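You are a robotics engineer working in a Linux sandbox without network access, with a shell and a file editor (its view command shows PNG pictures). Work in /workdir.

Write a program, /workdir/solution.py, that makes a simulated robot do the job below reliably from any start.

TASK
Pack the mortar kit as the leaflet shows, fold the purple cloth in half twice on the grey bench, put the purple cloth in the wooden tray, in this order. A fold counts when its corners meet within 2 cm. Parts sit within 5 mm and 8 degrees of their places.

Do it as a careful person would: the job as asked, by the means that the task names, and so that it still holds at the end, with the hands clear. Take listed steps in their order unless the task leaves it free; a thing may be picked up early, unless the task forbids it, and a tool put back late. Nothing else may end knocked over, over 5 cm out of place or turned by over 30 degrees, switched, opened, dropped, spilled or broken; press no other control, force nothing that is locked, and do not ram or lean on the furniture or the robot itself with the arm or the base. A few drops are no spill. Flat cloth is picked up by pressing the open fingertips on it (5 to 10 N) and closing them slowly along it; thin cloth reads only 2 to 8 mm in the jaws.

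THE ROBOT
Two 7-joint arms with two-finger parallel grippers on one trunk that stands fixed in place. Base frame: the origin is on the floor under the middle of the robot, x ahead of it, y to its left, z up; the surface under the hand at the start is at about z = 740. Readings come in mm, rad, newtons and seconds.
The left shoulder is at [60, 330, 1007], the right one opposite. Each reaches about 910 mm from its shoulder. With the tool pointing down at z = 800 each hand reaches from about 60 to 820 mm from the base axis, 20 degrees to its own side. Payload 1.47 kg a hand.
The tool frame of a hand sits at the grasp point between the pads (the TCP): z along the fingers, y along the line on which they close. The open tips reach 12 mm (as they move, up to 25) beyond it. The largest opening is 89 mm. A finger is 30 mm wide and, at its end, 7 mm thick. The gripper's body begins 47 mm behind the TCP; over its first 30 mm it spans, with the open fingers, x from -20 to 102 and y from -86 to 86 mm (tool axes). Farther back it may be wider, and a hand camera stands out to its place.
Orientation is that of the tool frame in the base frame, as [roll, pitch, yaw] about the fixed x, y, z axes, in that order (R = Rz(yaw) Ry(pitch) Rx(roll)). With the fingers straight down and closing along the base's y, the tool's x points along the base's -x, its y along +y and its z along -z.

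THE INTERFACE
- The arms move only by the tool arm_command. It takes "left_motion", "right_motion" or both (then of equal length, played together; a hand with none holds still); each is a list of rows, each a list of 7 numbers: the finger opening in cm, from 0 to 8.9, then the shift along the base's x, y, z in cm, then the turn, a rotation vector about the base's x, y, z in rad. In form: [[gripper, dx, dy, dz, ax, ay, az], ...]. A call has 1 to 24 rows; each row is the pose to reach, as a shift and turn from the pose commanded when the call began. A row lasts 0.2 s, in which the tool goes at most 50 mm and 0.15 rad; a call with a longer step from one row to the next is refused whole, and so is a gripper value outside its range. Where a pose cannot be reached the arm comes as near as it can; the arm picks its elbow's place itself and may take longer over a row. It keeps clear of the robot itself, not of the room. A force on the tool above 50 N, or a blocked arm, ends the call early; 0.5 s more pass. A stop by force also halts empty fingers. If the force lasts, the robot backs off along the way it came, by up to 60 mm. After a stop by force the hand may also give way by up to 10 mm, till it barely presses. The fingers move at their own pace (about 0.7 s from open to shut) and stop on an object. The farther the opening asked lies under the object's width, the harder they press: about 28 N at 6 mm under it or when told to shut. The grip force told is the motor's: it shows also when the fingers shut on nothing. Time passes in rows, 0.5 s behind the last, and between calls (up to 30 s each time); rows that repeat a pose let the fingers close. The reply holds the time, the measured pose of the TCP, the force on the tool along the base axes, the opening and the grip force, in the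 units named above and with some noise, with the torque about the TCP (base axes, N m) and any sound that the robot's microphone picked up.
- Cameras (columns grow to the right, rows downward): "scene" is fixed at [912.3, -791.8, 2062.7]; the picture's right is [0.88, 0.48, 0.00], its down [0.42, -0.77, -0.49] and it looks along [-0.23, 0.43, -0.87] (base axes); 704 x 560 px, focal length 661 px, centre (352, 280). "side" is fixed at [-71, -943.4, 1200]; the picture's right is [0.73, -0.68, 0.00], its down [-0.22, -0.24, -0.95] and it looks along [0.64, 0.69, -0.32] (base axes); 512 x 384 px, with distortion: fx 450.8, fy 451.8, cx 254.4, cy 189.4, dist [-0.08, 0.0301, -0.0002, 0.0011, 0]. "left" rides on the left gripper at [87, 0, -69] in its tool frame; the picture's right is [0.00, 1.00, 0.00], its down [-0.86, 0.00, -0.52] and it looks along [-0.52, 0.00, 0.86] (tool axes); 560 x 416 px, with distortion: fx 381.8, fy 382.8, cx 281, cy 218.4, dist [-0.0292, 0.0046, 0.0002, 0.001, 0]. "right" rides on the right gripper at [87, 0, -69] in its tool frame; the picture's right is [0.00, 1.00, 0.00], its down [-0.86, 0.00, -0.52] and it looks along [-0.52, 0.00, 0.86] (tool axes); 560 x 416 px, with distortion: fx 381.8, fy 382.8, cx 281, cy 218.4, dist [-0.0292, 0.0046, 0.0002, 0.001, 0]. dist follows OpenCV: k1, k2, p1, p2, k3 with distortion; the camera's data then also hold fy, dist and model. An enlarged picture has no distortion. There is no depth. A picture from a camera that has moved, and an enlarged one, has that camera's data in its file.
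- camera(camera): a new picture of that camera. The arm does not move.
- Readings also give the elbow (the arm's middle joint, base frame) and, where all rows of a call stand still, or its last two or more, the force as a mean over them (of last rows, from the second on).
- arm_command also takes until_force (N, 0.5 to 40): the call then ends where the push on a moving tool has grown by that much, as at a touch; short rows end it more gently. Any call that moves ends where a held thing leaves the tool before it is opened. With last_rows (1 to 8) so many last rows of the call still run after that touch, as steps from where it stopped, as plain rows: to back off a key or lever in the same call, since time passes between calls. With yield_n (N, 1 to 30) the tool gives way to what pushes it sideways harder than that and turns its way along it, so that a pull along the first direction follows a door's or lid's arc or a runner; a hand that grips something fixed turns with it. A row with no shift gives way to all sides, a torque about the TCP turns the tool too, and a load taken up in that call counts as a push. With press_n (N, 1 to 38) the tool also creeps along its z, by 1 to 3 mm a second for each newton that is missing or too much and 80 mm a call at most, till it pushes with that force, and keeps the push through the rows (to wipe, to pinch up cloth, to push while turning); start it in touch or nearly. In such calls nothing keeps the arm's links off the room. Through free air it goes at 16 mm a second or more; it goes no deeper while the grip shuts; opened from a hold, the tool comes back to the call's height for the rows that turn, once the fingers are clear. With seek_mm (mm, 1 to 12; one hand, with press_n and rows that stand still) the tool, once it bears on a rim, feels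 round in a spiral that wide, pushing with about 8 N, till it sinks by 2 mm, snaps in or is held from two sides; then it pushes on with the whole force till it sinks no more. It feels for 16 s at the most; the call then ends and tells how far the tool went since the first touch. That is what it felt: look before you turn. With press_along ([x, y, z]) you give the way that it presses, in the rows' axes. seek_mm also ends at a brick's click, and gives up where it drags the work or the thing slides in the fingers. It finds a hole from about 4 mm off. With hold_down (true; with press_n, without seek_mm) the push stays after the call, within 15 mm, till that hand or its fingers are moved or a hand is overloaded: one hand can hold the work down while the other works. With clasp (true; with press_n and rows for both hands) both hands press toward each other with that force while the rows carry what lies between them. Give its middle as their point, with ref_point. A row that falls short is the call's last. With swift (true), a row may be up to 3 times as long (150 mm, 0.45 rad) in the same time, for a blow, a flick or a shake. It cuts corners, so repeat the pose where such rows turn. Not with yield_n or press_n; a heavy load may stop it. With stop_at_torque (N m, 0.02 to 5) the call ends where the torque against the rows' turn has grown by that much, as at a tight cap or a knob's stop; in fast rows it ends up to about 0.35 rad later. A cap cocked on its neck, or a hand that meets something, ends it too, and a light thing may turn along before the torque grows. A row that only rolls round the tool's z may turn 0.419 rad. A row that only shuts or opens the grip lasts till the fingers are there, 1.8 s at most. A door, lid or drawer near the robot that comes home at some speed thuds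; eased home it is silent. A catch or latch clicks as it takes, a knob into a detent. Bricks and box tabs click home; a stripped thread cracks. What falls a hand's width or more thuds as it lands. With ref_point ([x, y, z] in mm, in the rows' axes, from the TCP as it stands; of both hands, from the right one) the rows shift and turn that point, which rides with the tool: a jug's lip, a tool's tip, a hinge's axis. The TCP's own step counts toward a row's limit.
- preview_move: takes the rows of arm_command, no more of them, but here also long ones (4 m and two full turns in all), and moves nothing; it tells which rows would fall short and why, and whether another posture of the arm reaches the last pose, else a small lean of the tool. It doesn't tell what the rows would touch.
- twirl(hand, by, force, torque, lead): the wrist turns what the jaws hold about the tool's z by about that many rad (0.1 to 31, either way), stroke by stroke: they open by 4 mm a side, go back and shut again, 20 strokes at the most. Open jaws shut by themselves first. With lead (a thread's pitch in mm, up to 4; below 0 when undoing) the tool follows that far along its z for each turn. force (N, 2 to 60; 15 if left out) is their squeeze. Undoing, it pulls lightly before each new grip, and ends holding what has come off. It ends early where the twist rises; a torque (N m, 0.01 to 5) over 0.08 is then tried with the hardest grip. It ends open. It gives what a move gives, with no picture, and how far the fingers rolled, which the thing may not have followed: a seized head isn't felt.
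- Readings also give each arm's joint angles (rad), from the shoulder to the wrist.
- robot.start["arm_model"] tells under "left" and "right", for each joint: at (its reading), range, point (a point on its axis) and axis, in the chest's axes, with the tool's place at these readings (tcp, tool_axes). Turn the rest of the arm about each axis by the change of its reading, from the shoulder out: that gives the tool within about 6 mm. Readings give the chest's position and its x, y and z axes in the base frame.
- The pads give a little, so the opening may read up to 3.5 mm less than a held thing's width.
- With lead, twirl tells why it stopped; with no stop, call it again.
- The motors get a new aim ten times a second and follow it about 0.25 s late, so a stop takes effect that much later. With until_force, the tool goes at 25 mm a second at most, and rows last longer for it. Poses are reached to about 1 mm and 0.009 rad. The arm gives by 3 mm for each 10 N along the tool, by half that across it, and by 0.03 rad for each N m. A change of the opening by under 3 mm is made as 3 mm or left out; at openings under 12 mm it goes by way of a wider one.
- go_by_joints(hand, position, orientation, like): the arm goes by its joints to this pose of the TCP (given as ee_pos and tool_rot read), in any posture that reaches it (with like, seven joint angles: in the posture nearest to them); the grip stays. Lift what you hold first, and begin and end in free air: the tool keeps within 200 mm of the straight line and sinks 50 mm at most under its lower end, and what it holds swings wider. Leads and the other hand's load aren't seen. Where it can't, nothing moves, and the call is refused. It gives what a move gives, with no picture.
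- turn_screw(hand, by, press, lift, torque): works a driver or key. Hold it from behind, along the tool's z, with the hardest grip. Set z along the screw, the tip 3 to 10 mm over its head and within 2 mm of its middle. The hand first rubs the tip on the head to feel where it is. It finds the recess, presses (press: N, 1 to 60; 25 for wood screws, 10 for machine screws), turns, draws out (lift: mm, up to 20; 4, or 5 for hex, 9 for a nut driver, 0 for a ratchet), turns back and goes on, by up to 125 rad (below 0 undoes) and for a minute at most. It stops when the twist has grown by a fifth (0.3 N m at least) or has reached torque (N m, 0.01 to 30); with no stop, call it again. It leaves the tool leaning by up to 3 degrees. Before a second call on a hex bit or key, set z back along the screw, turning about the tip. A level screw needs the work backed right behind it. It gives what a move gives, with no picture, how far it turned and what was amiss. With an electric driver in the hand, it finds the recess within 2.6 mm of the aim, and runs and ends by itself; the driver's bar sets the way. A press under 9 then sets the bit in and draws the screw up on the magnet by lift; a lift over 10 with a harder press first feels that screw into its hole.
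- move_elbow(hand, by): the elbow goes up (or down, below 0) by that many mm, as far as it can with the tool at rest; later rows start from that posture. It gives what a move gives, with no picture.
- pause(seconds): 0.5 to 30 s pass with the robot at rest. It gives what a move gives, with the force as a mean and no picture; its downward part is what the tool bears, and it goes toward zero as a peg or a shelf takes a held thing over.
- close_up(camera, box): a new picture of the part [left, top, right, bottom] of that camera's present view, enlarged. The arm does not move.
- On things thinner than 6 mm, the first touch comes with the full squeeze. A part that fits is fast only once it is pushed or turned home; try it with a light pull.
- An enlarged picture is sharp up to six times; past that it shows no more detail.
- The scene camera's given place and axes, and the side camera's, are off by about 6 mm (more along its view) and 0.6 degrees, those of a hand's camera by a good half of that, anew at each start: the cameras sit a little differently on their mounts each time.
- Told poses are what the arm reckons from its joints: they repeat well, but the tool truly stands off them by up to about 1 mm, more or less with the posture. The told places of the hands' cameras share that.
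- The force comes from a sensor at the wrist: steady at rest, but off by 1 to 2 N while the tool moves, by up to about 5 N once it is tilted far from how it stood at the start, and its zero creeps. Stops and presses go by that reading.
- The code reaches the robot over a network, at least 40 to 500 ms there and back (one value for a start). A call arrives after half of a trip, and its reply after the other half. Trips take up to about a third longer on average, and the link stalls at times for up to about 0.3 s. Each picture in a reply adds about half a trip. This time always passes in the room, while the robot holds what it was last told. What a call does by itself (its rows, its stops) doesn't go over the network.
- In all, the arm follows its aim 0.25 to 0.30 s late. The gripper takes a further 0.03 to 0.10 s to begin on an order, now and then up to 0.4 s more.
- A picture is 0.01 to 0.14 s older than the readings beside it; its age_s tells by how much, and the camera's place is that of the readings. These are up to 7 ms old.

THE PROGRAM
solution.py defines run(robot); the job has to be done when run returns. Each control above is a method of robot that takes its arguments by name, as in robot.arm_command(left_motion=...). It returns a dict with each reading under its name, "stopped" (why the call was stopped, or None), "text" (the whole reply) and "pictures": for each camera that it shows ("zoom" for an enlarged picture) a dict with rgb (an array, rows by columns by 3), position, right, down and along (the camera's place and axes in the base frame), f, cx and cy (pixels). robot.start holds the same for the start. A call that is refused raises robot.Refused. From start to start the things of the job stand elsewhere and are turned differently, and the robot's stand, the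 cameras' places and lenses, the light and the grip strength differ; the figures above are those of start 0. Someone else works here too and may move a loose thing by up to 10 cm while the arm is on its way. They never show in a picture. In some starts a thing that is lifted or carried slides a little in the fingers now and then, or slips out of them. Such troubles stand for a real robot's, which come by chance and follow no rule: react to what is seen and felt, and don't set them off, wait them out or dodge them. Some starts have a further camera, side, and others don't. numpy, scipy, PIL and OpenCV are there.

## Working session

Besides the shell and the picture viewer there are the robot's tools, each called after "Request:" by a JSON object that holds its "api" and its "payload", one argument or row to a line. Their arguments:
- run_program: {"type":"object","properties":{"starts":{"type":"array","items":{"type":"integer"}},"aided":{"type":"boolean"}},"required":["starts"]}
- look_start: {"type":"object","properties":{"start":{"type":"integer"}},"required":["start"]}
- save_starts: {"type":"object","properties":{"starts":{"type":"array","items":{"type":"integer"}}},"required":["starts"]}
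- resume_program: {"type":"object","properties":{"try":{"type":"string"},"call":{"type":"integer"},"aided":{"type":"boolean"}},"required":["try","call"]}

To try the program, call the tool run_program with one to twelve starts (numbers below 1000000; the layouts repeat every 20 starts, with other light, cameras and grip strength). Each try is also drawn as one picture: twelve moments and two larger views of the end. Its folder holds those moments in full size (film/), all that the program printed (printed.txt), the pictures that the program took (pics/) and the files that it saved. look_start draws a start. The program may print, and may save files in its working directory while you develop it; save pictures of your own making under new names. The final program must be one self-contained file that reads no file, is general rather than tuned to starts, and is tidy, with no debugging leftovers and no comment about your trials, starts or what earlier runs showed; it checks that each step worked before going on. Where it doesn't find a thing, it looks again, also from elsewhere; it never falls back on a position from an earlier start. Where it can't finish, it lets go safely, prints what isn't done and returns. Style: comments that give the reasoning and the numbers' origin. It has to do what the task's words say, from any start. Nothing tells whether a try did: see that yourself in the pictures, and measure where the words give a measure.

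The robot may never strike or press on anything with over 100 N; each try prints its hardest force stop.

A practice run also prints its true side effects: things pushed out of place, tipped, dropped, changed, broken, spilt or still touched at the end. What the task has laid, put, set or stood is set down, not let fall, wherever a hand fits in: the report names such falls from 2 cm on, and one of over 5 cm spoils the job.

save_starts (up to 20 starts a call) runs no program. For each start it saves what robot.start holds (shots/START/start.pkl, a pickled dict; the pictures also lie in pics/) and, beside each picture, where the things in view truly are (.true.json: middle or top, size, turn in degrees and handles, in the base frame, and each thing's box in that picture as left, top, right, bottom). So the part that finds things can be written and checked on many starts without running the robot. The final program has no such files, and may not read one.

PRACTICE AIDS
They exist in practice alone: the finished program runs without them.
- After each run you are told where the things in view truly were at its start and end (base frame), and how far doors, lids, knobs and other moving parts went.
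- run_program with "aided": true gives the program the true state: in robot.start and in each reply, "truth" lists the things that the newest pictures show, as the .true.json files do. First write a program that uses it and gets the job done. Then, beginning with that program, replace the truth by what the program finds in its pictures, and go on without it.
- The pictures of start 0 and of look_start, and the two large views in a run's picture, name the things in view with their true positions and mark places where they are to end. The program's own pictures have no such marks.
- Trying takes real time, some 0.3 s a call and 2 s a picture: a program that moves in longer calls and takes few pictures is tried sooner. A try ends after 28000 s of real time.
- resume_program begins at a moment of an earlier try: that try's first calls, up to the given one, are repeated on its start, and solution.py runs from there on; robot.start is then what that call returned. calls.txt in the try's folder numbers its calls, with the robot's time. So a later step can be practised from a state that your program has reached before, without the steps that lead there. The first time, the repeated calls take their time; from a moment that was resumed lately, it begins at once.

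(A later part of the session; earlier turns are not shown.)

View /workdir/my/scenes0.png

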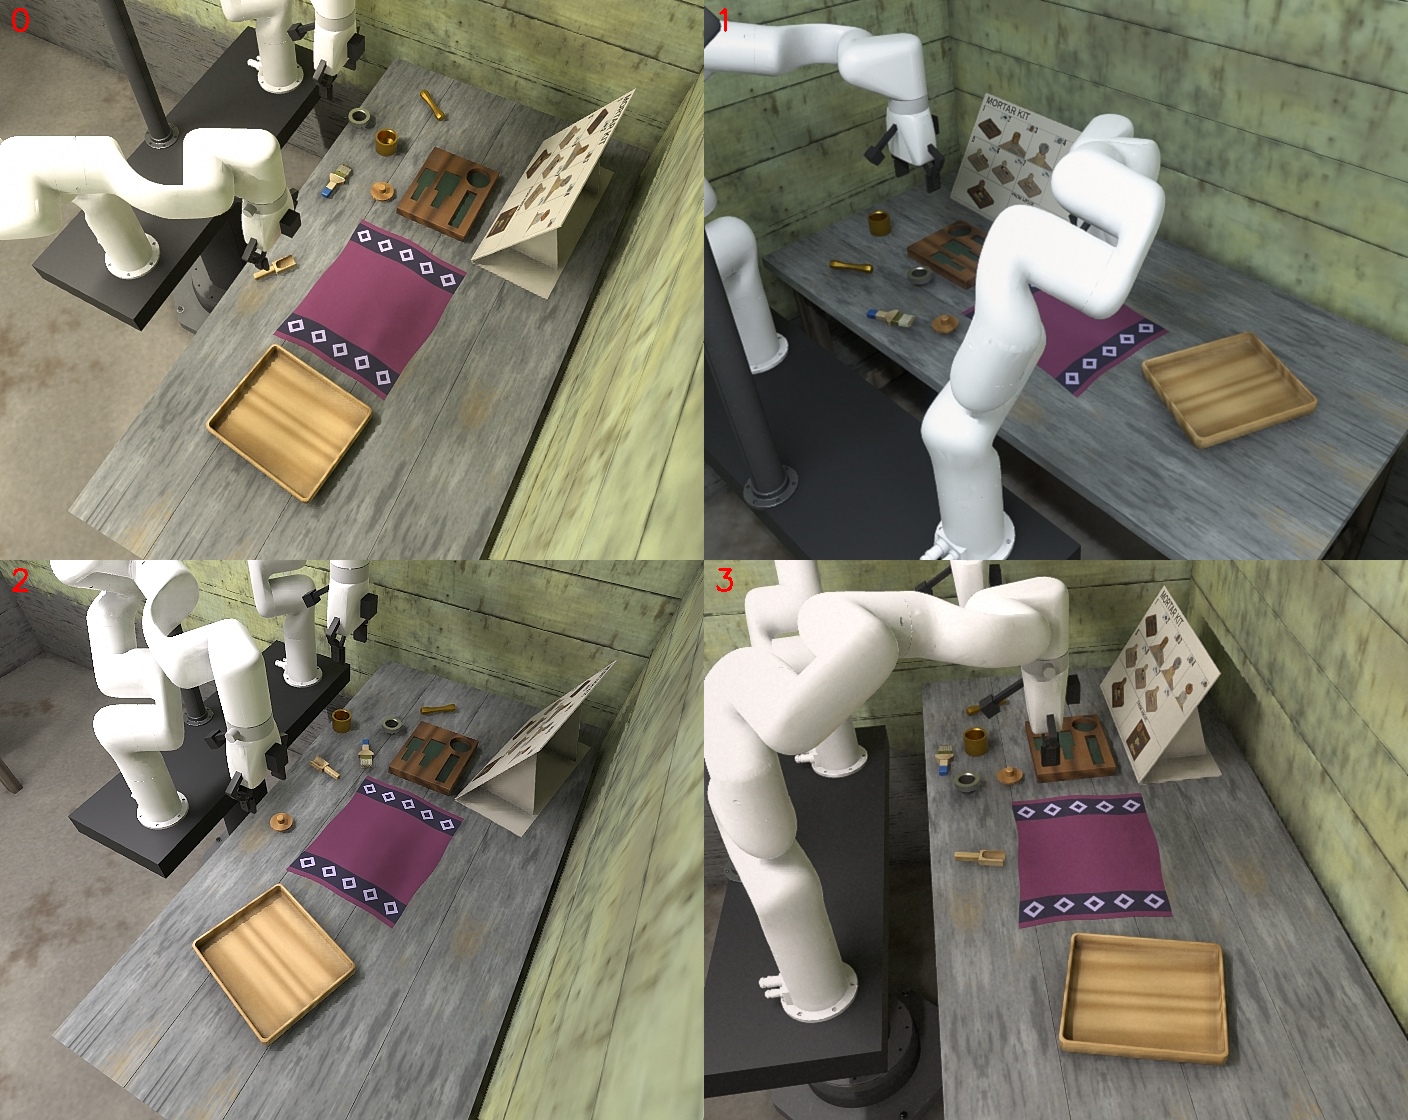

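View /workdir/my/scenes1.png

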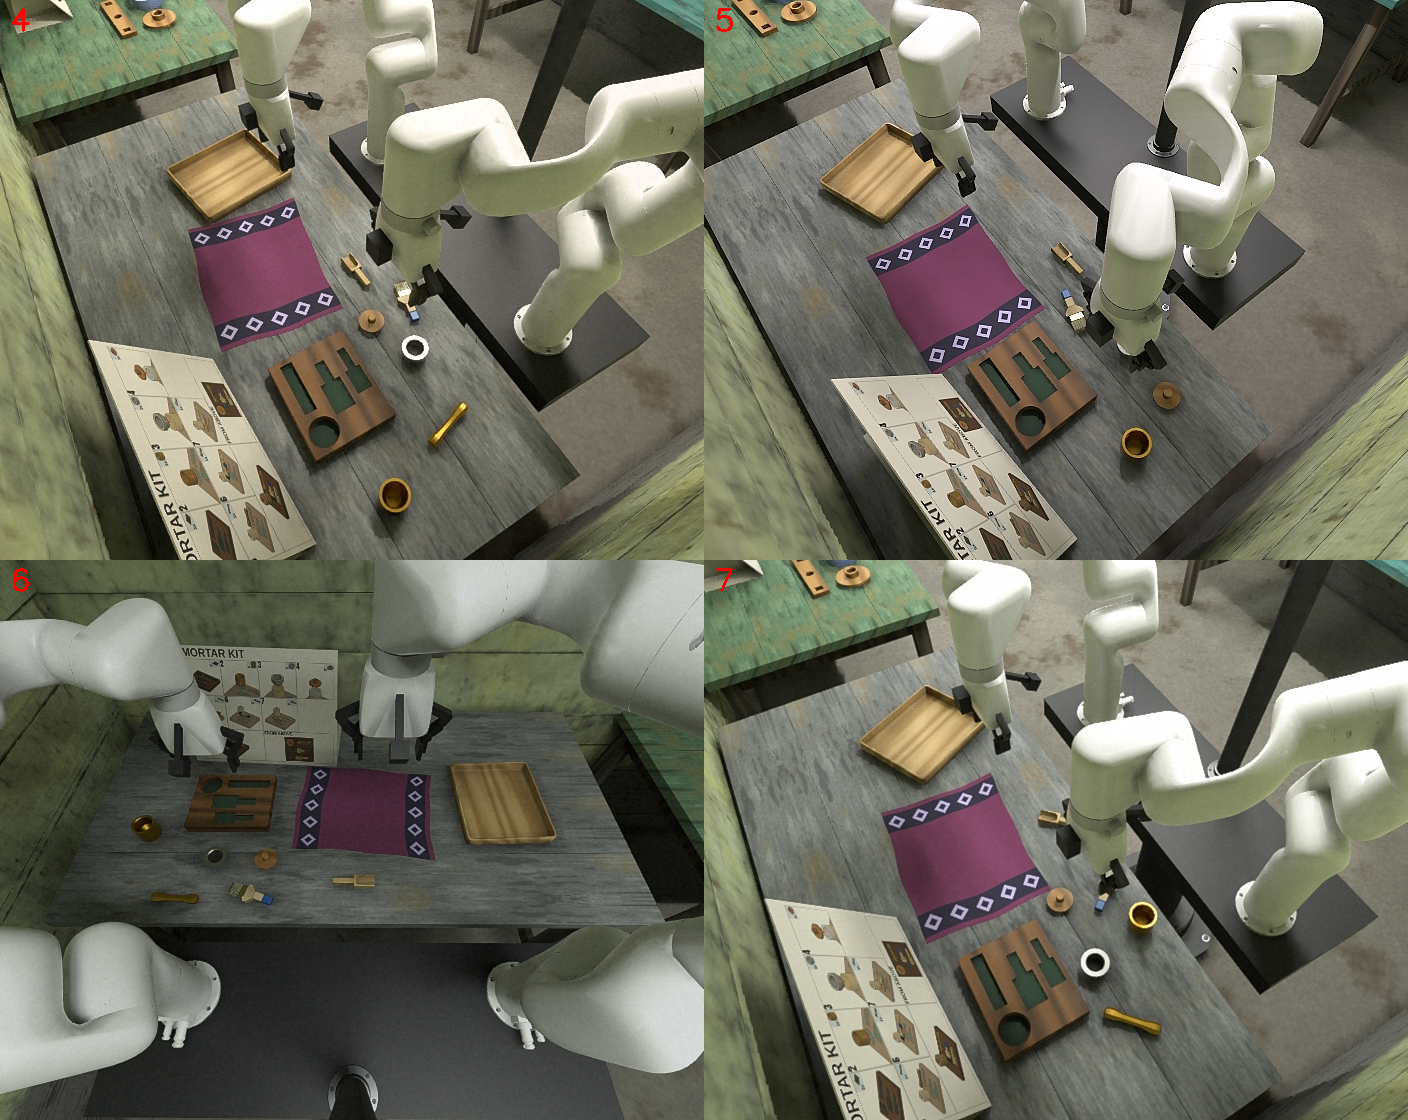

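View /workdir/my/scenes2.png

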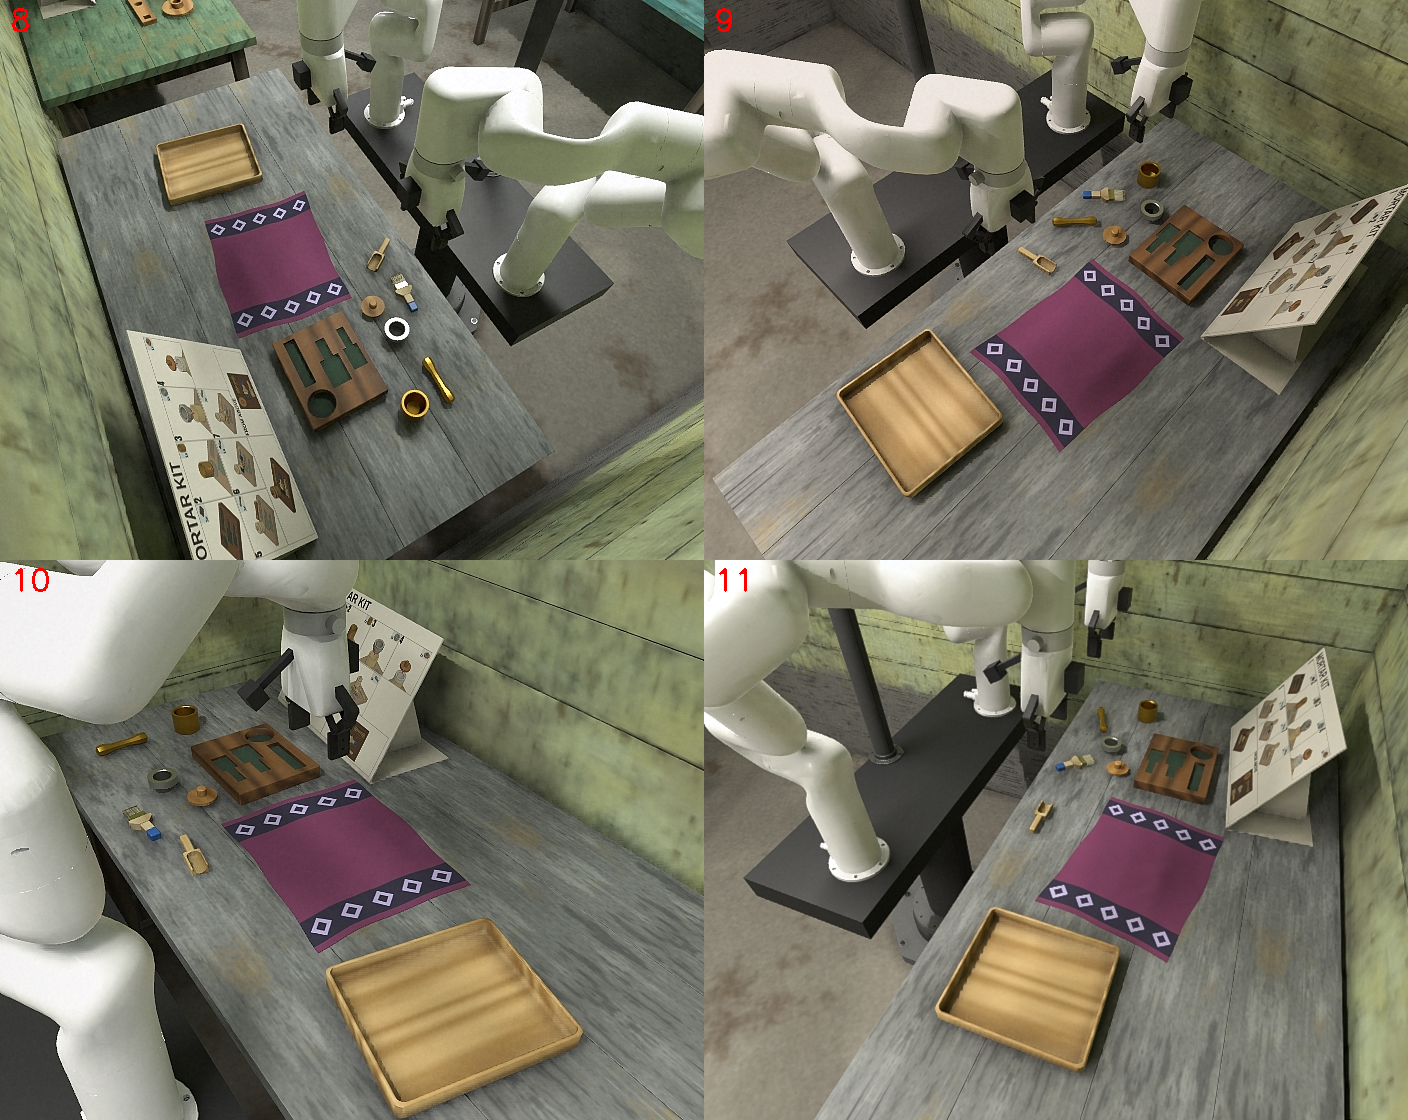

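View /workdir/my/scenes3.png

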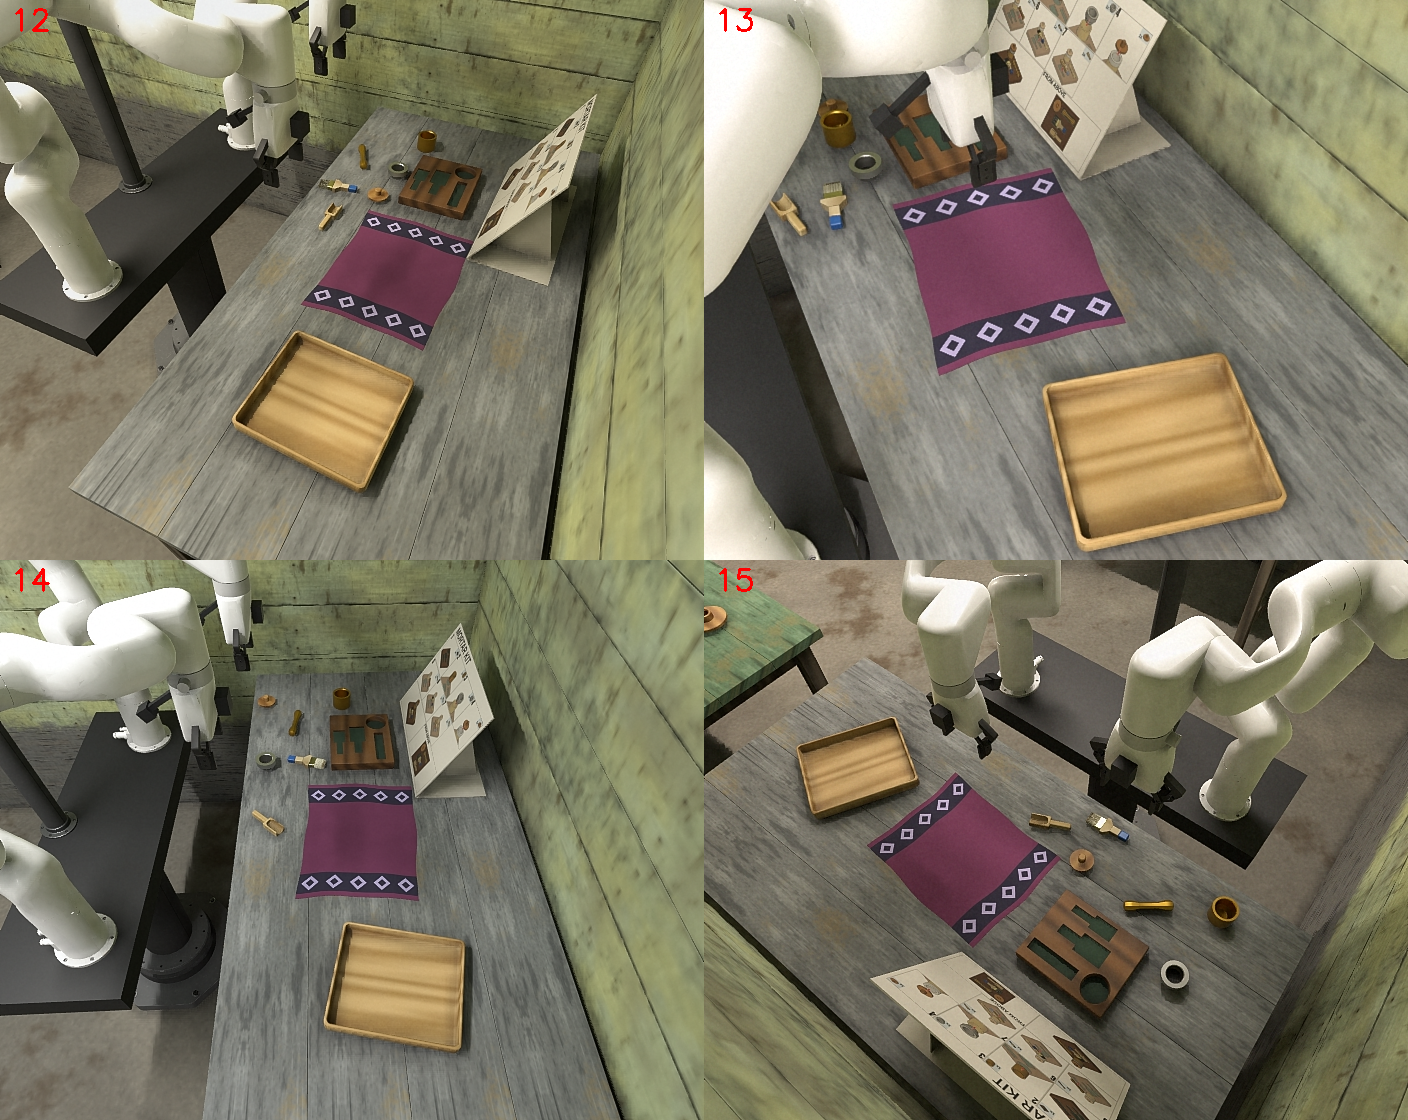

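View /workdir/my/scenes4.png

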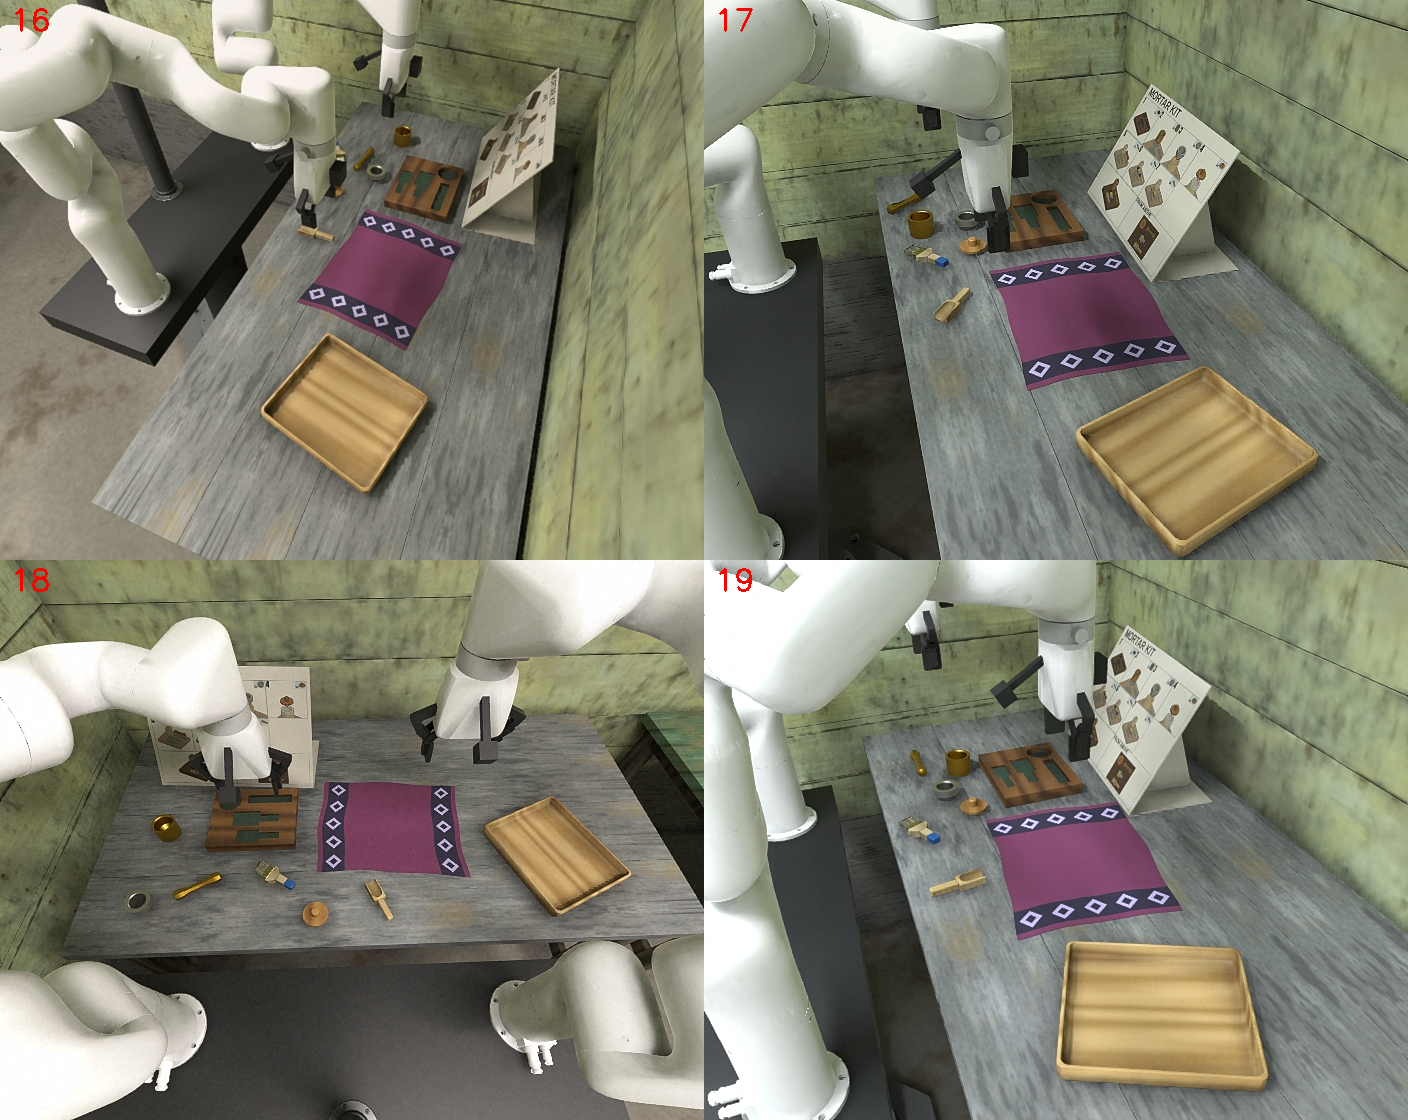

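```bash
cd /workdir; cat > my/truth.py <<'E'
import json,glob
def truth(s):
    T={}
    for f in sorted(glob.glob(f'/workdir/shots/{s}/pics/*.true.json')):
        for t in json.load(open(f))['things']:
            T.setdefault(t['name'],t)
    return T
E
python3 -c "
import sys,pickle; sys.path.insert(0,'my')
from truth import truth
import numpy as np
names=set()
for s in range(20): names|=set(truth(s))
print(names)
for n in ['kit board','brass mortar','cup sieve','knobbed cover','brass pestle','small brush','powder scoop','wooden tray','grey bench']:
    print(n, set(tuple(truth(s)[n]['size']) for s in range(20) if n in truth(s)))
    print('  ',' | '.join('%d: %s %s'%(s,[int(v) for v in truth(s)[n].get('centre',truth(s)[n].get('top'))],int(truth(s)[n]['yaw'])) for s in range(20) if n in truth(s)))
for s in range(20):
    c=np.array(truth(s)['purple cloth']['own_corners'])[:,:2]
    d=pickle.load(open(f'shots/{s}/start.pkl','rb'))
    print(s,c.astype(int).tolist(),[int(np.linalg.norm(c[i]-c[(i+1)%4])) for i in range(4)],d['left_ee_pos'],d['right_ee_pos'],d['chest position'])
"
cat > solution.py <<'E'
import numpy as np, cv2
from scipy.spatial.transform import Rotation as Rot
def save(r,name):
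    for k,p in r['pictures'].items():
        cv2.imwrite(f'{name}_{k}.png',p['rgb'][:,:,::-1])
def go(robot,st,hand,pos,R,grip=8.9):
    p0=np.array(st[hand+'_ee_pos']); R0=Rot.from_euler('xyz',st[hand+'_tool_rot'])
    d=np.array(pos)-p0; rv=(R*R0.inv()).as_rotvec()
    n=int(max(np.linalg.norm(d)/40,np.linalg.norm(rv)/0.12))+1
    rows=[[grip,*(d*(i+1)/n/10),*(rv*(i+1)/n)] for i in range(n)]
    return robot.arm_command(**{hand+'_motion':rows})
def run(robot):
    st=robot.start
    D=Rot.from_euler('xyz',[np.pi,0,np.pi])
    st=go(robot,st,'left',[600,200,1080],Rot.from_rotvec([0,-0.55,0])*D)
    print(st['text'], list(st['pictures']), list(st))
    r=robot.camera(camera='left'); save(r,'leaf')
    print(r['text'], list(r))
    for i,b in enumerate([[100,0,300,150],[280,0,480,150],[100,120,300,270],[280,120,480,270],[100,240,300,390],[280,240,480,390]]):
        r=robot.close_up(camera='left',box=b); save(r,f'leaf{i}')
        print({k:(v if k!='rgb' else v.shape) for k,v in r['pictures']['zoom'].items()})
E
```

```text
{'cup sieve', 'kit board', 'small brush', 'brass mortar', 'wipe tray', 'brass pestle', 'kit leaflet', 'wooden tray', 'grey bench', 'knobbed cover', 'powder scoop', 'purple cloth'}
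kit board {(215.0, 178.0, 28.0)}
   0: [637, 178, 754] -90 | 1: [587, 278, 754] -90 | 2: [587, 178, 754] -90 | 3: [587, 278, 754] -90 | 4: [537, 228, 754] -90 | 5: [587, 328, 754] -90 | 6: [537, 328, 754] -90 | 7: [587, 228, 754] -90 | 8: [587, 328, 754] -90 | 9: [587, 178, 754] -90 | 10: [537, 278, 754] -90 | 11: [637, 228, 754] -90 | 12: [687, 328, 754] -90 | 13: [537, 328, 754] -90 | 14: [687, 278, 754] -90 | 15: [587, 278, 754] -90 | 16: [587, 278, 754] -90 | 17: [637, 378, 754] -90 | 18: [537, 228, 754] -90 | 19: [587, 328, 754] -90
brass mortar {(56.0, 56.0, 45.0)}
   0: [434, 241, 762] 142 | 1: [526, 528, 762] -14 | 2: [296, 172, 762] 19 | 3: [375, 322, 762] 92 | 4: [533, 458, 762] 109 | 5: [502, 554, 762] 138 | 6: [443, 528, 762] 106 | 7: [309, 228, 762] 92 | 8: [469, 489, 762] 50 | 9: [372, 303, 762] 136 | 10: [491, 503, 762] 29 | 11: [505, 438, 762] -14 | 12: [585, 513, 762] 56 | 13: [377, 415, 762] 178 | 14: [638, 470, 762] 99 | 15: [337, 468, 762] -6 | 16: [458, 472, 762] -68 | 17: [390, 411, 762] 37 | 18: [508, 440, 762] -49 | 19: [446, 418, 762] 20
cup sieve {(56.0, 56.0, 28.0)}
   0: [331, 285, 754] 136 | 1: [450, 276, 754] 8 | 2: [429, 230, 754] 85 | 3: [344, 179, 754] 82 | 4: [337, 235, 754] -91 | 5: [370, 390, 754] 82 | 6: [362, 335, 754] 52 | 7: [442, 260, 754] 84 | 8: [410, 322, 754] 80 | 9: [449, 218, 754] 92 | 10: [357, 312, 754] -93 | 11: [451, 250, 754] 93 | 12: [554, 341, 754] 91 | 13: [390, 298, 754] 89 | 14: [415, 199, 754] -25 | 15: [515, 455, 754] 116 | 16: [437, 280, 754] 90 | 17: [493, 411, 754] 82 | 18: [313, 455, 754] 15 | 19: [393, 317, 754] 90
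knobbed cover {(56.0, 56.0, 29.0)}
   0: [491, 108, 754] -13 | 1: [378, 105, 754] 73 | 2: [347, -221, 754] 115 | 3: [440, 198, 754] 95 | 4: [378, 127, 754] -105 | 5: [381, 518, 754] -54 | 6: [364, 215, 754] 81 | 7: [431, 102, 754] -87 | 8: [425, 239, 754] 88 | 9: [430, 101, 754] 107 | 10: [399, 228, 754] 104 | 11: [494, 169, 754] 78 | 12: [540, 223, 754] 62 | 13: [388, 495, 754] 169 | 14: [399, 486, 754] -56 | 15: [415, 151, 754] 178 | 16: [346, 174, 754] 167 | 17: [485, 306, 754] 95 | 18: [275, 67, 754] 180 | 19: [434, 240, 754] 85
brass pestle {(110.0, 22.0, 22.0)}
   0: [478, 424, 751] -36 | 1: [371, 436, 751] -60 | 2: [515, 376, 751] -141 | 3: [414, 492, 751] 23 | 4: [368, 399, 751] 16 | 5: [275, 330, 751] -92 | 6: [261, 411, 751] 87 | 7: [436, 386, 751] 132 | 8: [389, 463, 751] -92 | 9: [331, 64, 751] -134 | 10: [344, 501, 751] -179 | 11: [390, 366, 751] 113 | 12: [431, 375, 751] -65 | 13: [250, 411, 751] 95 | 14: [493, 373, 751] 80 | 15: [416, 332, 751] 128 | 16: [378, 336, 751] 83 | 17: [371, 556, 751] -144 | 18: [352, 337, 751] 118 | 19: [363, 476, 751] -90
small brush {(108.0, 42.0, 14.0)}
   0: [374, 84, 747] -93 | 1: [315, 214, 747] 116 | 2: [414, 101, 747] 119 | 3: [299, 288, 747] -96 | 4: [279, 122, 747] 77 | 5: [412, 248, 747] -106 | 6: [271, 239, 747] -108 | 7: [330, 129, 747] 37 | 8: [337, 242, 747] 85 | 9: [325, 182, 747] -137 | 10: [277, 216, 747] -86 | 11: [383, 151, 747] -135 | 12: [423, 216, 747] 9 | 13: [314, 242, 747] -103 | 14: [528, 205, 747] 165 | 15: [305, 149, 747] 94 | 16: [292, 335, 747] 119 | 17: [385, 299, 747] -51 | 18: [373, 164, 747] -122 | 19: [313, 196, 747] -64
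powder scoop {(100.0, 30.0, 17.0)}
   0: [374, -205, 748] -124 | 1: [346, -62, 748] -166 | 2: [347, -5, 748] -15 | 3: [352, -54, 748] 166 | 4: [337, -7, 748] 92 | 5: [337, 135, 748] 90 | 6: [305, 0, 748] 89 | 7: [330, -78, 748] 135 | 8: [335, 117, 748] -145 | 9: [343, -82, 748] -172 | 10: [311, 83, 748] 82 | 11: [375, -72, 748] -90 | 12: [458, 86, 748] -91 | 13: [241, 251, 748] -79 | 14: [429, -17, 748] 137 | 15: [379, 33, 748] 115 | 16: [369, 0, 748] -2 | 17: [411, 108, 748] 49 | 18: [304, -77, 748] -157 | 19: [342, -1, 748] -173
wooden tray {(225.0, 260.0, 30.0)}
   0: [593, -495, 755] -97 | 1: [612, -449, 755] -116 | 2: [535, -525, 755] -110 | 4: [475, -450, 755] -80 | 5: [550, -375, 755] -71 | 7: [501, -491, 755] -64 | 9: [432, -495, 755] -95 | 10: [448, -408, 755] -102 | 11: [521, -460, 755] -89 | 13: [551, -394, 755] -105 | 15: [545, -454, 755] -119 | 16: [618, -420, 755] -105 | 17: [672, -351, 755] -74 | 19: [531, -381, 755] -115
grey bench {(1380.0, 710.0)}
   0: [670, -150, 740] -90 | 1: [620, -50, 740] -90 | 2: [620, -150, 740] -90 | 3: [620, -50, 740] -90 | 4: [570, -100, 740] -90 | 5: [620, 0, 740] -90 | 6: [570, 0, 740] -90 | 7: [620, -100, 740] -90 | 8: [620, 0, 740] -90 | 9: [620, -150, 740] -90 | 10: [570, -50, 740] -90 | 11: [670, -100, 740] -90 | 12: [720, 0, 740] -90 | 13: [570, 0, 740] -90 | 14: [720, -50, 740] -90 | 15: [620, -50, 740] -90 | 16: [620, -50, 740] -90 | 17: [670, 50, 740] -90 | 18: [570, -100, 740] -90 | 19: [620, 0, 740] -90
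0 [[457, -345], [739, -363], [767, 0], [484, 17]] [282, 364, 283, 363] [376.1, 108.6, 1065.9] [457.3, -279.2, 1017.4] [-0.1, -0.1, 1006.9]
1 [[407, -245], [689, -263], [717, 100], [434, 117]] [282, 364, 283, 363] [419.1, 196.2, 1055.6] [519.2, -212.2, 983.7] [-0.0, -0.2, 1007.1]
2 [[432, -329], [714, -343], [738, 19], [455, 33]] [282, 362, 283, 362] [388.4, 49.0, 1092.9] [417.4, -333.0, 1012.2] [0.0, 0.0, 1007.0]
3 [[406, -246], [689, -263], [717, 99], [434, 117]] [283, 363, 283, 364] [395.3, 240.9, 1089.4] [484.8, -95.1, 1036.0] [0.2, 0.1, 1006.9]
4 [[360, -297], [640, -333], [694, 25], [413, 63]] [282, 362, 283, 363] [402.0, 229.5, 1086.1] [419.8, -193.5, 1014.0] [0.1, 0.1, 1007.0]
5 [[435, -160], [718, -174], [741, 189], [458, 202]] [283, 363, 283, 362] [490.0, 443.2, 1054.4] [499.7, -26.5, 1018.7] [-0.1, 0.1, 1007.0]
6 [[366, -204], [648, -226], [682, 136], [399, 158]] [282, 363, 283, 363] [450.5, 287.2, 989.3] [387.1, -58.4, 1086.7] [-0.1, 0.1, 1007.1]
7 [[407, -295], [689, -313], [717, 50], [434, 67]] [282, 364, 283, 363] [422.9, 188.0, 1034.8] [431.3, -167.7, 1016.0] [0.2, 0.2, 1007.0]
8 [[412, -170], [693, -200], [738, 160], [456, 191]] [282, 362, 283, 363] [364.7, 285.2, 1092.8] [388.4, -48.7, 1091.4] [-0.2, -0.1, 1006.9]
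9 [[407, -345], [689, -363], [717, 0], [434, 17]] [282, 364, 283, 363] [433.8, 162.6, 1062.7] [413.3, -208.9, 1044.5] [0.2, -0.1, 1006.9]
10 [[366, -222], [649, -238], [675, 124], [393, 140]] [283, 362, 282, 363] [395.4, 241.5, 1093.0] [450.8, -105.7, 1017.7] [0.1, 0.1, 1007.0]
11 [[454, -291], [735, -329], [789, 30], [508, 68]] [283, 363, 283, 363] [407.1, 219.8, 1046.8] [432.9, -164.2, 1068.9] [-0.1, -0.0, 1006.9]
12 [[524, -201], [807, -208], [822, 155], [539, 162]] [283, 363, 283, 363] [406.1, 222.7, 1086.6] [453.0, -95.1, 1011.2] [0.1, -0.0, 1006.9]
13 [[343, -155], [623, -197], [682, 162], [402, 203]] [283, 363, 282, 362] [464.7, 441.4, 1019.4] [459.8, -50.4, 1019.8] [-0.1, -0.0, 1007.2]
14 [[507, -245], [789, -263], [817, 100], [534, 117]] [282, 364, 283, 363] [406.4, 221.7, 1074.2] [374.6, -115.8, 1090.0] [0.1, -0.0, 1006.9]
15 [[403, -253], [685, -274], [718, 87], [436, 108]] [282, 362, 282, 362] [404.9, 225.1, 1086.8] [445.0, -125.2, 1002.2] [0.1, -0.0, 1007.0]
16 [[411, -216], [692, -248], [738, 113], [457, 144]] [282, 363, 282, 362] [475.1, 271.2, 1001.4] [444.4, -129.0, 985.8] [-0.2, -0.1, 1007.2]
17 [[483, -152], [766, -161], [783, 202], [499, 210]] [283, 363, 284, 362] [425.0, 320.6, 1041.9] [458.0, -65.7, 996.4] [-0.1, -0.1, 1007.0]
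18 [[357, -295], [639, -313], [667, 50], [384, 67]] [282, 364, 283, 363] [430.6, 169.4, 995.3] [421.4, -191.4, 1078.9] [0.1, -0.0, 1006.9]
19 [[399, -168], [680, -201], [728, 159], [446, 191]] [282, 363, 283, 362] [381.0, 262.4, 1072.7] [514.3, -88.2, 1037.1] [-0.2, 0.1, 1007.1]
```

Request:
{"api": "run_program", "payload": {
  "starts": [0],
  "aided": true
}}

```text
start 0: the program ran to its end; ended at 3 s after 8 calls; force stops 0; side effects: none; picture: runs/002_start0/film.png
truly, at the start (base frame, mm): brass mortar middle [434.0, 241.0, 762.0], turned 142.0 degrees; cup sieve middle [331.0, 285.0, 754.0], turned 136.0 degrees; knobbed cover middle [491.0, 108.0, 754.0], turned -13.0 degrees; brass pestle middle [478.0, 424.0, 751.0], turned -36.0 degrees; small brush middle [374.0, 84.0, 747.0], turned -93.0 degrees; powder scoop middle [374.0, -205.0, 748.0], turned -124.0 degrees; purple cloth middle [616.0, -169.0, 741.0], its own corners [[457.0, -345.0, 741.0], [739.0, -363.0, 741.0], [767.0, 0.0, 741.0], [484.0, 17.0, 741.0]], 100% lying open; grey bench top [670.0, -150.0, 740.0], turned -90.0 degrees; wipe tray top [593.0, -495.0, 745.0], turned -97.0 degrees; wooden tray middle [593.0, -495.0, 755.0], turned -97.0 degrees; kit board middle [637.0, 178.0, 754.0], turned -90.0 degrees
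truly, at the end (base frame, mm): brass mortar middle [434.0, 241.0, 762.0], turned 142.0 degrees; cup sieve middle [331.0, 285.0, 754.0], turned 136.0 degrees; knobbed cover middle [491.0, 108.0, 754.0], turned -13.0 degrees; brass pestle middle [478.0, 424.0, 751.0], turned -36.0 degrees; small brush middle [374.0, 84.0, 747.0], turned -93.0 degrees; powder scoop middle [374.0, -205.0, 748.0], turned -124.0 degrees; purple cloth middle [616.0, -169.0, 741.0], its own corners [[457.0, -345.0, 741.0], [739.0, -363.0, 741.0], [767.0, 0.0, 741.0], [484.0, 17.0, 741.0]], 100% lying open; grey bench top [670.0, -150.0, 740.0], turned -90.0 degrees; wipe tray top [593.0, -495.0, 745.0], turned -97.0 degrees; kit board middle [637.0, 178.0, 754.0], turned -90.0 degrees; kit leaflet middle [868.0, 235.0, 873.0], turned -93.0 degrees; wooden tray middle [593.0, -495.0, 755.0], turned -97.0 degrees
3, -279.3, 1017.4]
right_tool_rot: [-3.14, 0.0, 3.142]
right_force: [0.1, 0.0, 0.4]
right_moment: [0.0, 0.01, 0.0]
right_gripper_width: 88.8
right_grasp_force: 0.3
right_joint angles: [1.473, -0.67, -1.052, 2.129, -0.579, 1.417, -2.51]
right_elbow: [90.0, -495.2, 1252.9]
left joints allow a turn about the tool's z of: [0.349, -5.76]
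chest position: [-0.1, -0.1, 1006.9]
chest axes: [[1.0, 0.0, 0.0], [0.0, 1.0, 0.0], [0.0, 0.0, 1.0]] [] ['stopped', 'text', 't', 'left_ee_pos', 'left_tool_rot', 'left_force', 'left_moment', 'left_gripper_width', 'left_grasp_force', 'left_joint angles', 'left_elbow', 'right_ee_pos', 'right_tool_rot', 'right_force', 'right_moment', 'right_gripper_width', 'right_grasp_force', 'right_joint angles', 'right_elbow', "left joints allow a turn about the tool's z of", 'chest position', 'chest axes', 'truth', 'pictures']
taken ['stopped', 'text', 'taken', 'truth', 'pictures']
{'position': array([ 489.6,  200. , 1092.8]), 'right': array([1.1e-03, 1.0e+00, 1.0e-04]), 'down': array([ 4.580e-01, -6.000e-04,  8.889e-01]), 'along': array([ 0.8889, -0.0009, -0.458 ]), 'f': 1030.9, 'cx': 502.9, 'cy': 598.0, 'age_s': 0.089, 'rgb': (414, 560, 3)}
{'position': array([ 489.6,  199.9, 1093.1]), 'right': array([ 1.1e-03,  1.0e+00, -2.0e-04]), 'down': array([ 4.569e-01, -3.000e-04,  8.895e-01]), 'along': array([ 0.8895, -0.0011, -0.4569]), 'f': 1032.7, 'cx': 8.5, 'cy': 598.3, 'age_s': 0.112, 'rgb': (414, 560, 3)}
{'position': array([ 489.8,  199.9, 1092.9]), 'right': array([ 9.e-04,  1.e+00, -2.e-04]), 'down': array([ 4.569e-01, -2.000e-04,  8.896e-01]), 'along': array([ 0.8896, -0.0009, -0.4569]), 'f': 1046.3, 'cx': 504.3, 'cy': 271.5, 'age_s': 0.093, 'rgb': (414, 560, 3)}
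{'position': array([ 489.8,  199.9, 1092.8]), 'right': array([ 9.e-04,  1.e+00, -2.e-04]), 'down': array([ 4.569e-01, -3.000e-04,  8.896e-01]), 'along': array([ 0.8896, -0.0009, -0.4569]), 'f': 1046.8, 'cx': 6.4, 'cy': 271.4, 'age_s': 0.083, 'rgb': (414, 560, 3)}
{'position': array([ 489.7,  199.9, 1092.8]), 'right': array([ 1.e-03,  1.e+00, -2.e-04]), 'down': array([ 4.567e-01, -3.000e-04,  8.897e-01]), 'along': array([ 0.8897, -0.0009, -0.4567]), 'f': 1040.9, 'cx': 504.0, 'cy': -58.9, 'age_s': 0.107, 'rgb': (414, 560, 3)}
{'position': array([ 489.7,  199.9, 1092.8]), 'right': array([ 1.e-03,  1.e+00, -2.e-04]), 'down': array([ 4.567e-01, -3.000e-04,  8.897e-01]), 'along': array([ 0.8897, -0.001 , -0.4567]), 'f': 1042.0, 'cx': 6.9, 'cy': -59.0, 'age_s': 0.087, 'rgb': (414, 560, 3)}
```

```bash
cd /workdir; ls -R runs | head -50; cat runs/002_start0/calls.txt; head -20 runs/002_start0/printed.txt; python3 -c "
import cv2,numpy as np
I=[cv2.imread(f'runs/002_start0/leaf{i}_zoom.png') for i in range(6)]
cv2.imwrite('my/leaf.png',np.vstack([np.hstack(I[i:i+2]) for i in (0,2,4)]))"
```

```text
runs:
002_start0

runs/002_start0:
calls.txt
film
film.png
leaf0_zoom.png
leaf1_zoom.png
leaf2_zoom.png
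leaf3_zoom.png
leaf4_zoom.png
leaf5_zoom.png
leaf_left.png
pics
printed.txt
solution.py

runs/002_start0/film:
00_0s.png
01_0s.png
02_0s.png
03_0s.png
04_0s.png
05_0s.png
06_3s.png
07_3s.png
08_3s.png
09_3s.png
10_3s.png
11_3s.png

runs/002_start0/pics:
000_left.json
000_left.png
000_right.json
000_right.png
000_scene.json
000_scene.png
000_side.json
000_side.png
002_left.json
002_left.png
003_zoom.json
003_zoom.png
004_zoom.json
004_zoom.png
005_zoom.json
005_zoom.png
006_zoom.json
1 2.0 s arm_command
2 2.0 s camera
3 2.1 s close_up
4 2.2 s close_up
5 2.3 s close_up
6 2.4 s close_up
7 2.5 s close_up
8 2.6 s close_up
t: 2.0
left_ee_pos: [599.8, 199.1, 1080.2]
left_tool_rot: [-3.14, 0.552, 3.14]
left_force: [0.3, -0.6, -0.2]
left_moment: [0.07, 0.02, 0.04]
left_gripper_width: 88.8
left_grasp_force: 0.0
left_joint angles: [0.607, -0.124, -0.314, 2.051, -0.29, 0.693, -2.686]
left_elbow: [80.0, 336.0, 1304.2]
right_ee_pos: [457.3, -279.3, 1017.4]
right_tool_rot: [-3.14, 0.0, 3.142]
right_force: [0.1, 0.0, 0.4]
right_moment: [0.0, 0.01, 0.0]
right_gripper_width: 88.8
right_grasp_force: 0.3
right_joint angles: [1.473, -0.67, -1.052, 2.129, -0.579, 1.417, -2.51]
right_elbow: [90.0, -495.2, 1252.9]
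left joints allow a turn about the tool's z of: [0.349, -5.76]
chest position: [-0.1, -0.1, 1006.9]
chest axes: [[1.0, 0.0, 0.0], [0.0, 1.0, 0.0], [0.0, 0.0, 1.0]] [] ['stopped', 'text', 't', 'left_ee_pos', 'left_tool_rot', 'left_force', 'left_moment', 'left_gripper_width', 'left_grasp_force', 'left_joint angles', 'left_elbow', 'right_ee_pos', 'right_tool_rot', 'right_force', 'right_moment', 'right_gripper_width', 'right_grasp_force', 'right_joint angles', 'right_elbow', "left joints allow a turn about the tool's z of", 'chest position', 'chest axes', 'truth', 'pictures']
```

View /workdir/my/leaf.png

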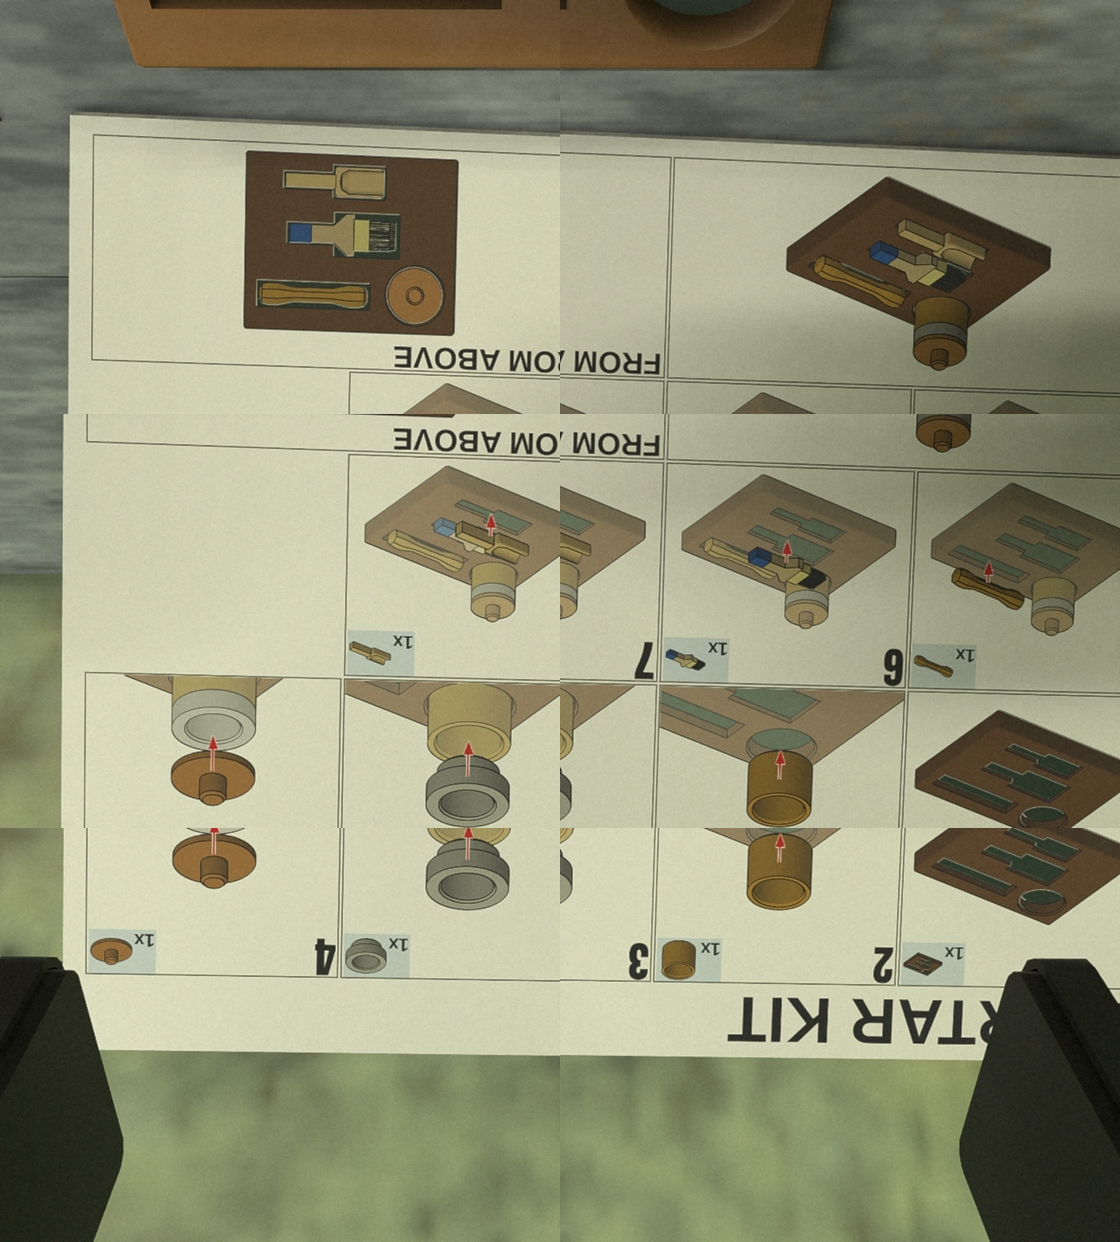

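```bash
cd /workdir
cat > solution.py <<'E'
import numpy as np, cv2, pickle
from scipy.spatial.transform import Rotation as Rot
D=Rot.from_euler('xyz',[np.pi,0,np.pi])
ST={}
def go(robot,hand,pos,R,grip=8.9):
    st=ST['s']
    p0=np.array(st[hand+'_ee_pos']); R0=Rot.from_euler('xyz',st[hand+'_tool_rot'])
    d=np.array(pos)-p0; rv=(R*R0.inv()).as_rotvec()
    n=int(max(np.linalg.norm(d)/40,np.linalg.norm(rv)/0.12))+1
    rows=[[grip,*(d*(i+1)/n/10),*(rv*(i+1)/n)] for i in range(n)]
    ST['s']=robot.arm_command(**{hand+'_motion':rows})
    print(pos,ST['s'][hand+'_ee_pos'],ST['s'][hand+'_joint angles'],ST['s']['stopped'])
def view(robot,name,c,dist,tilt,box):
    # tilt: camera axis forward of the vertical
    R=Rot.from_rotvec([0,np.radians(31.1-tilt),0])*D
    al=R.apply([-0.517,0,0.856])
    cam=np.array(c)-al*dist
    go(robot,'left',cam-R.apply([87,0,-69]),R)
    r=robot.close_up(camera='left',box=box)
    pickle.dump(r['pictures']['zoom'],open(name+'.pkl','wb'))
    cv2.imwrite(name+'.png',r['pictures']['zoom']['rgb'][:,:,::-1])
def run(robot):
    ST['s']=robot.start
    T={t['name']:t for t in robot.start['truth']}
    go(robot,'right',[400,-450,1050],D)
    for tilt in (0,55):
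        for n in ['brass mortar','cup sieve','knobbed cover','brass pestle','small brush','powder scoop','kit board']:
            c=T[n]['centre']
            if tilt>0 and c[0]<400: dist,tl=230,45
            else: dist,tl=230,tilt
            w=130 if n in('brass pestle','small brush','powder scoop') else 230 if n=='kit board' else 85
            view(robot,n.split()[1]+str(tilt),c,dist,tl,[281-w,218-int(w*.74),281+w,218+int(w*.74)])
E
```

```text
(no output)
```

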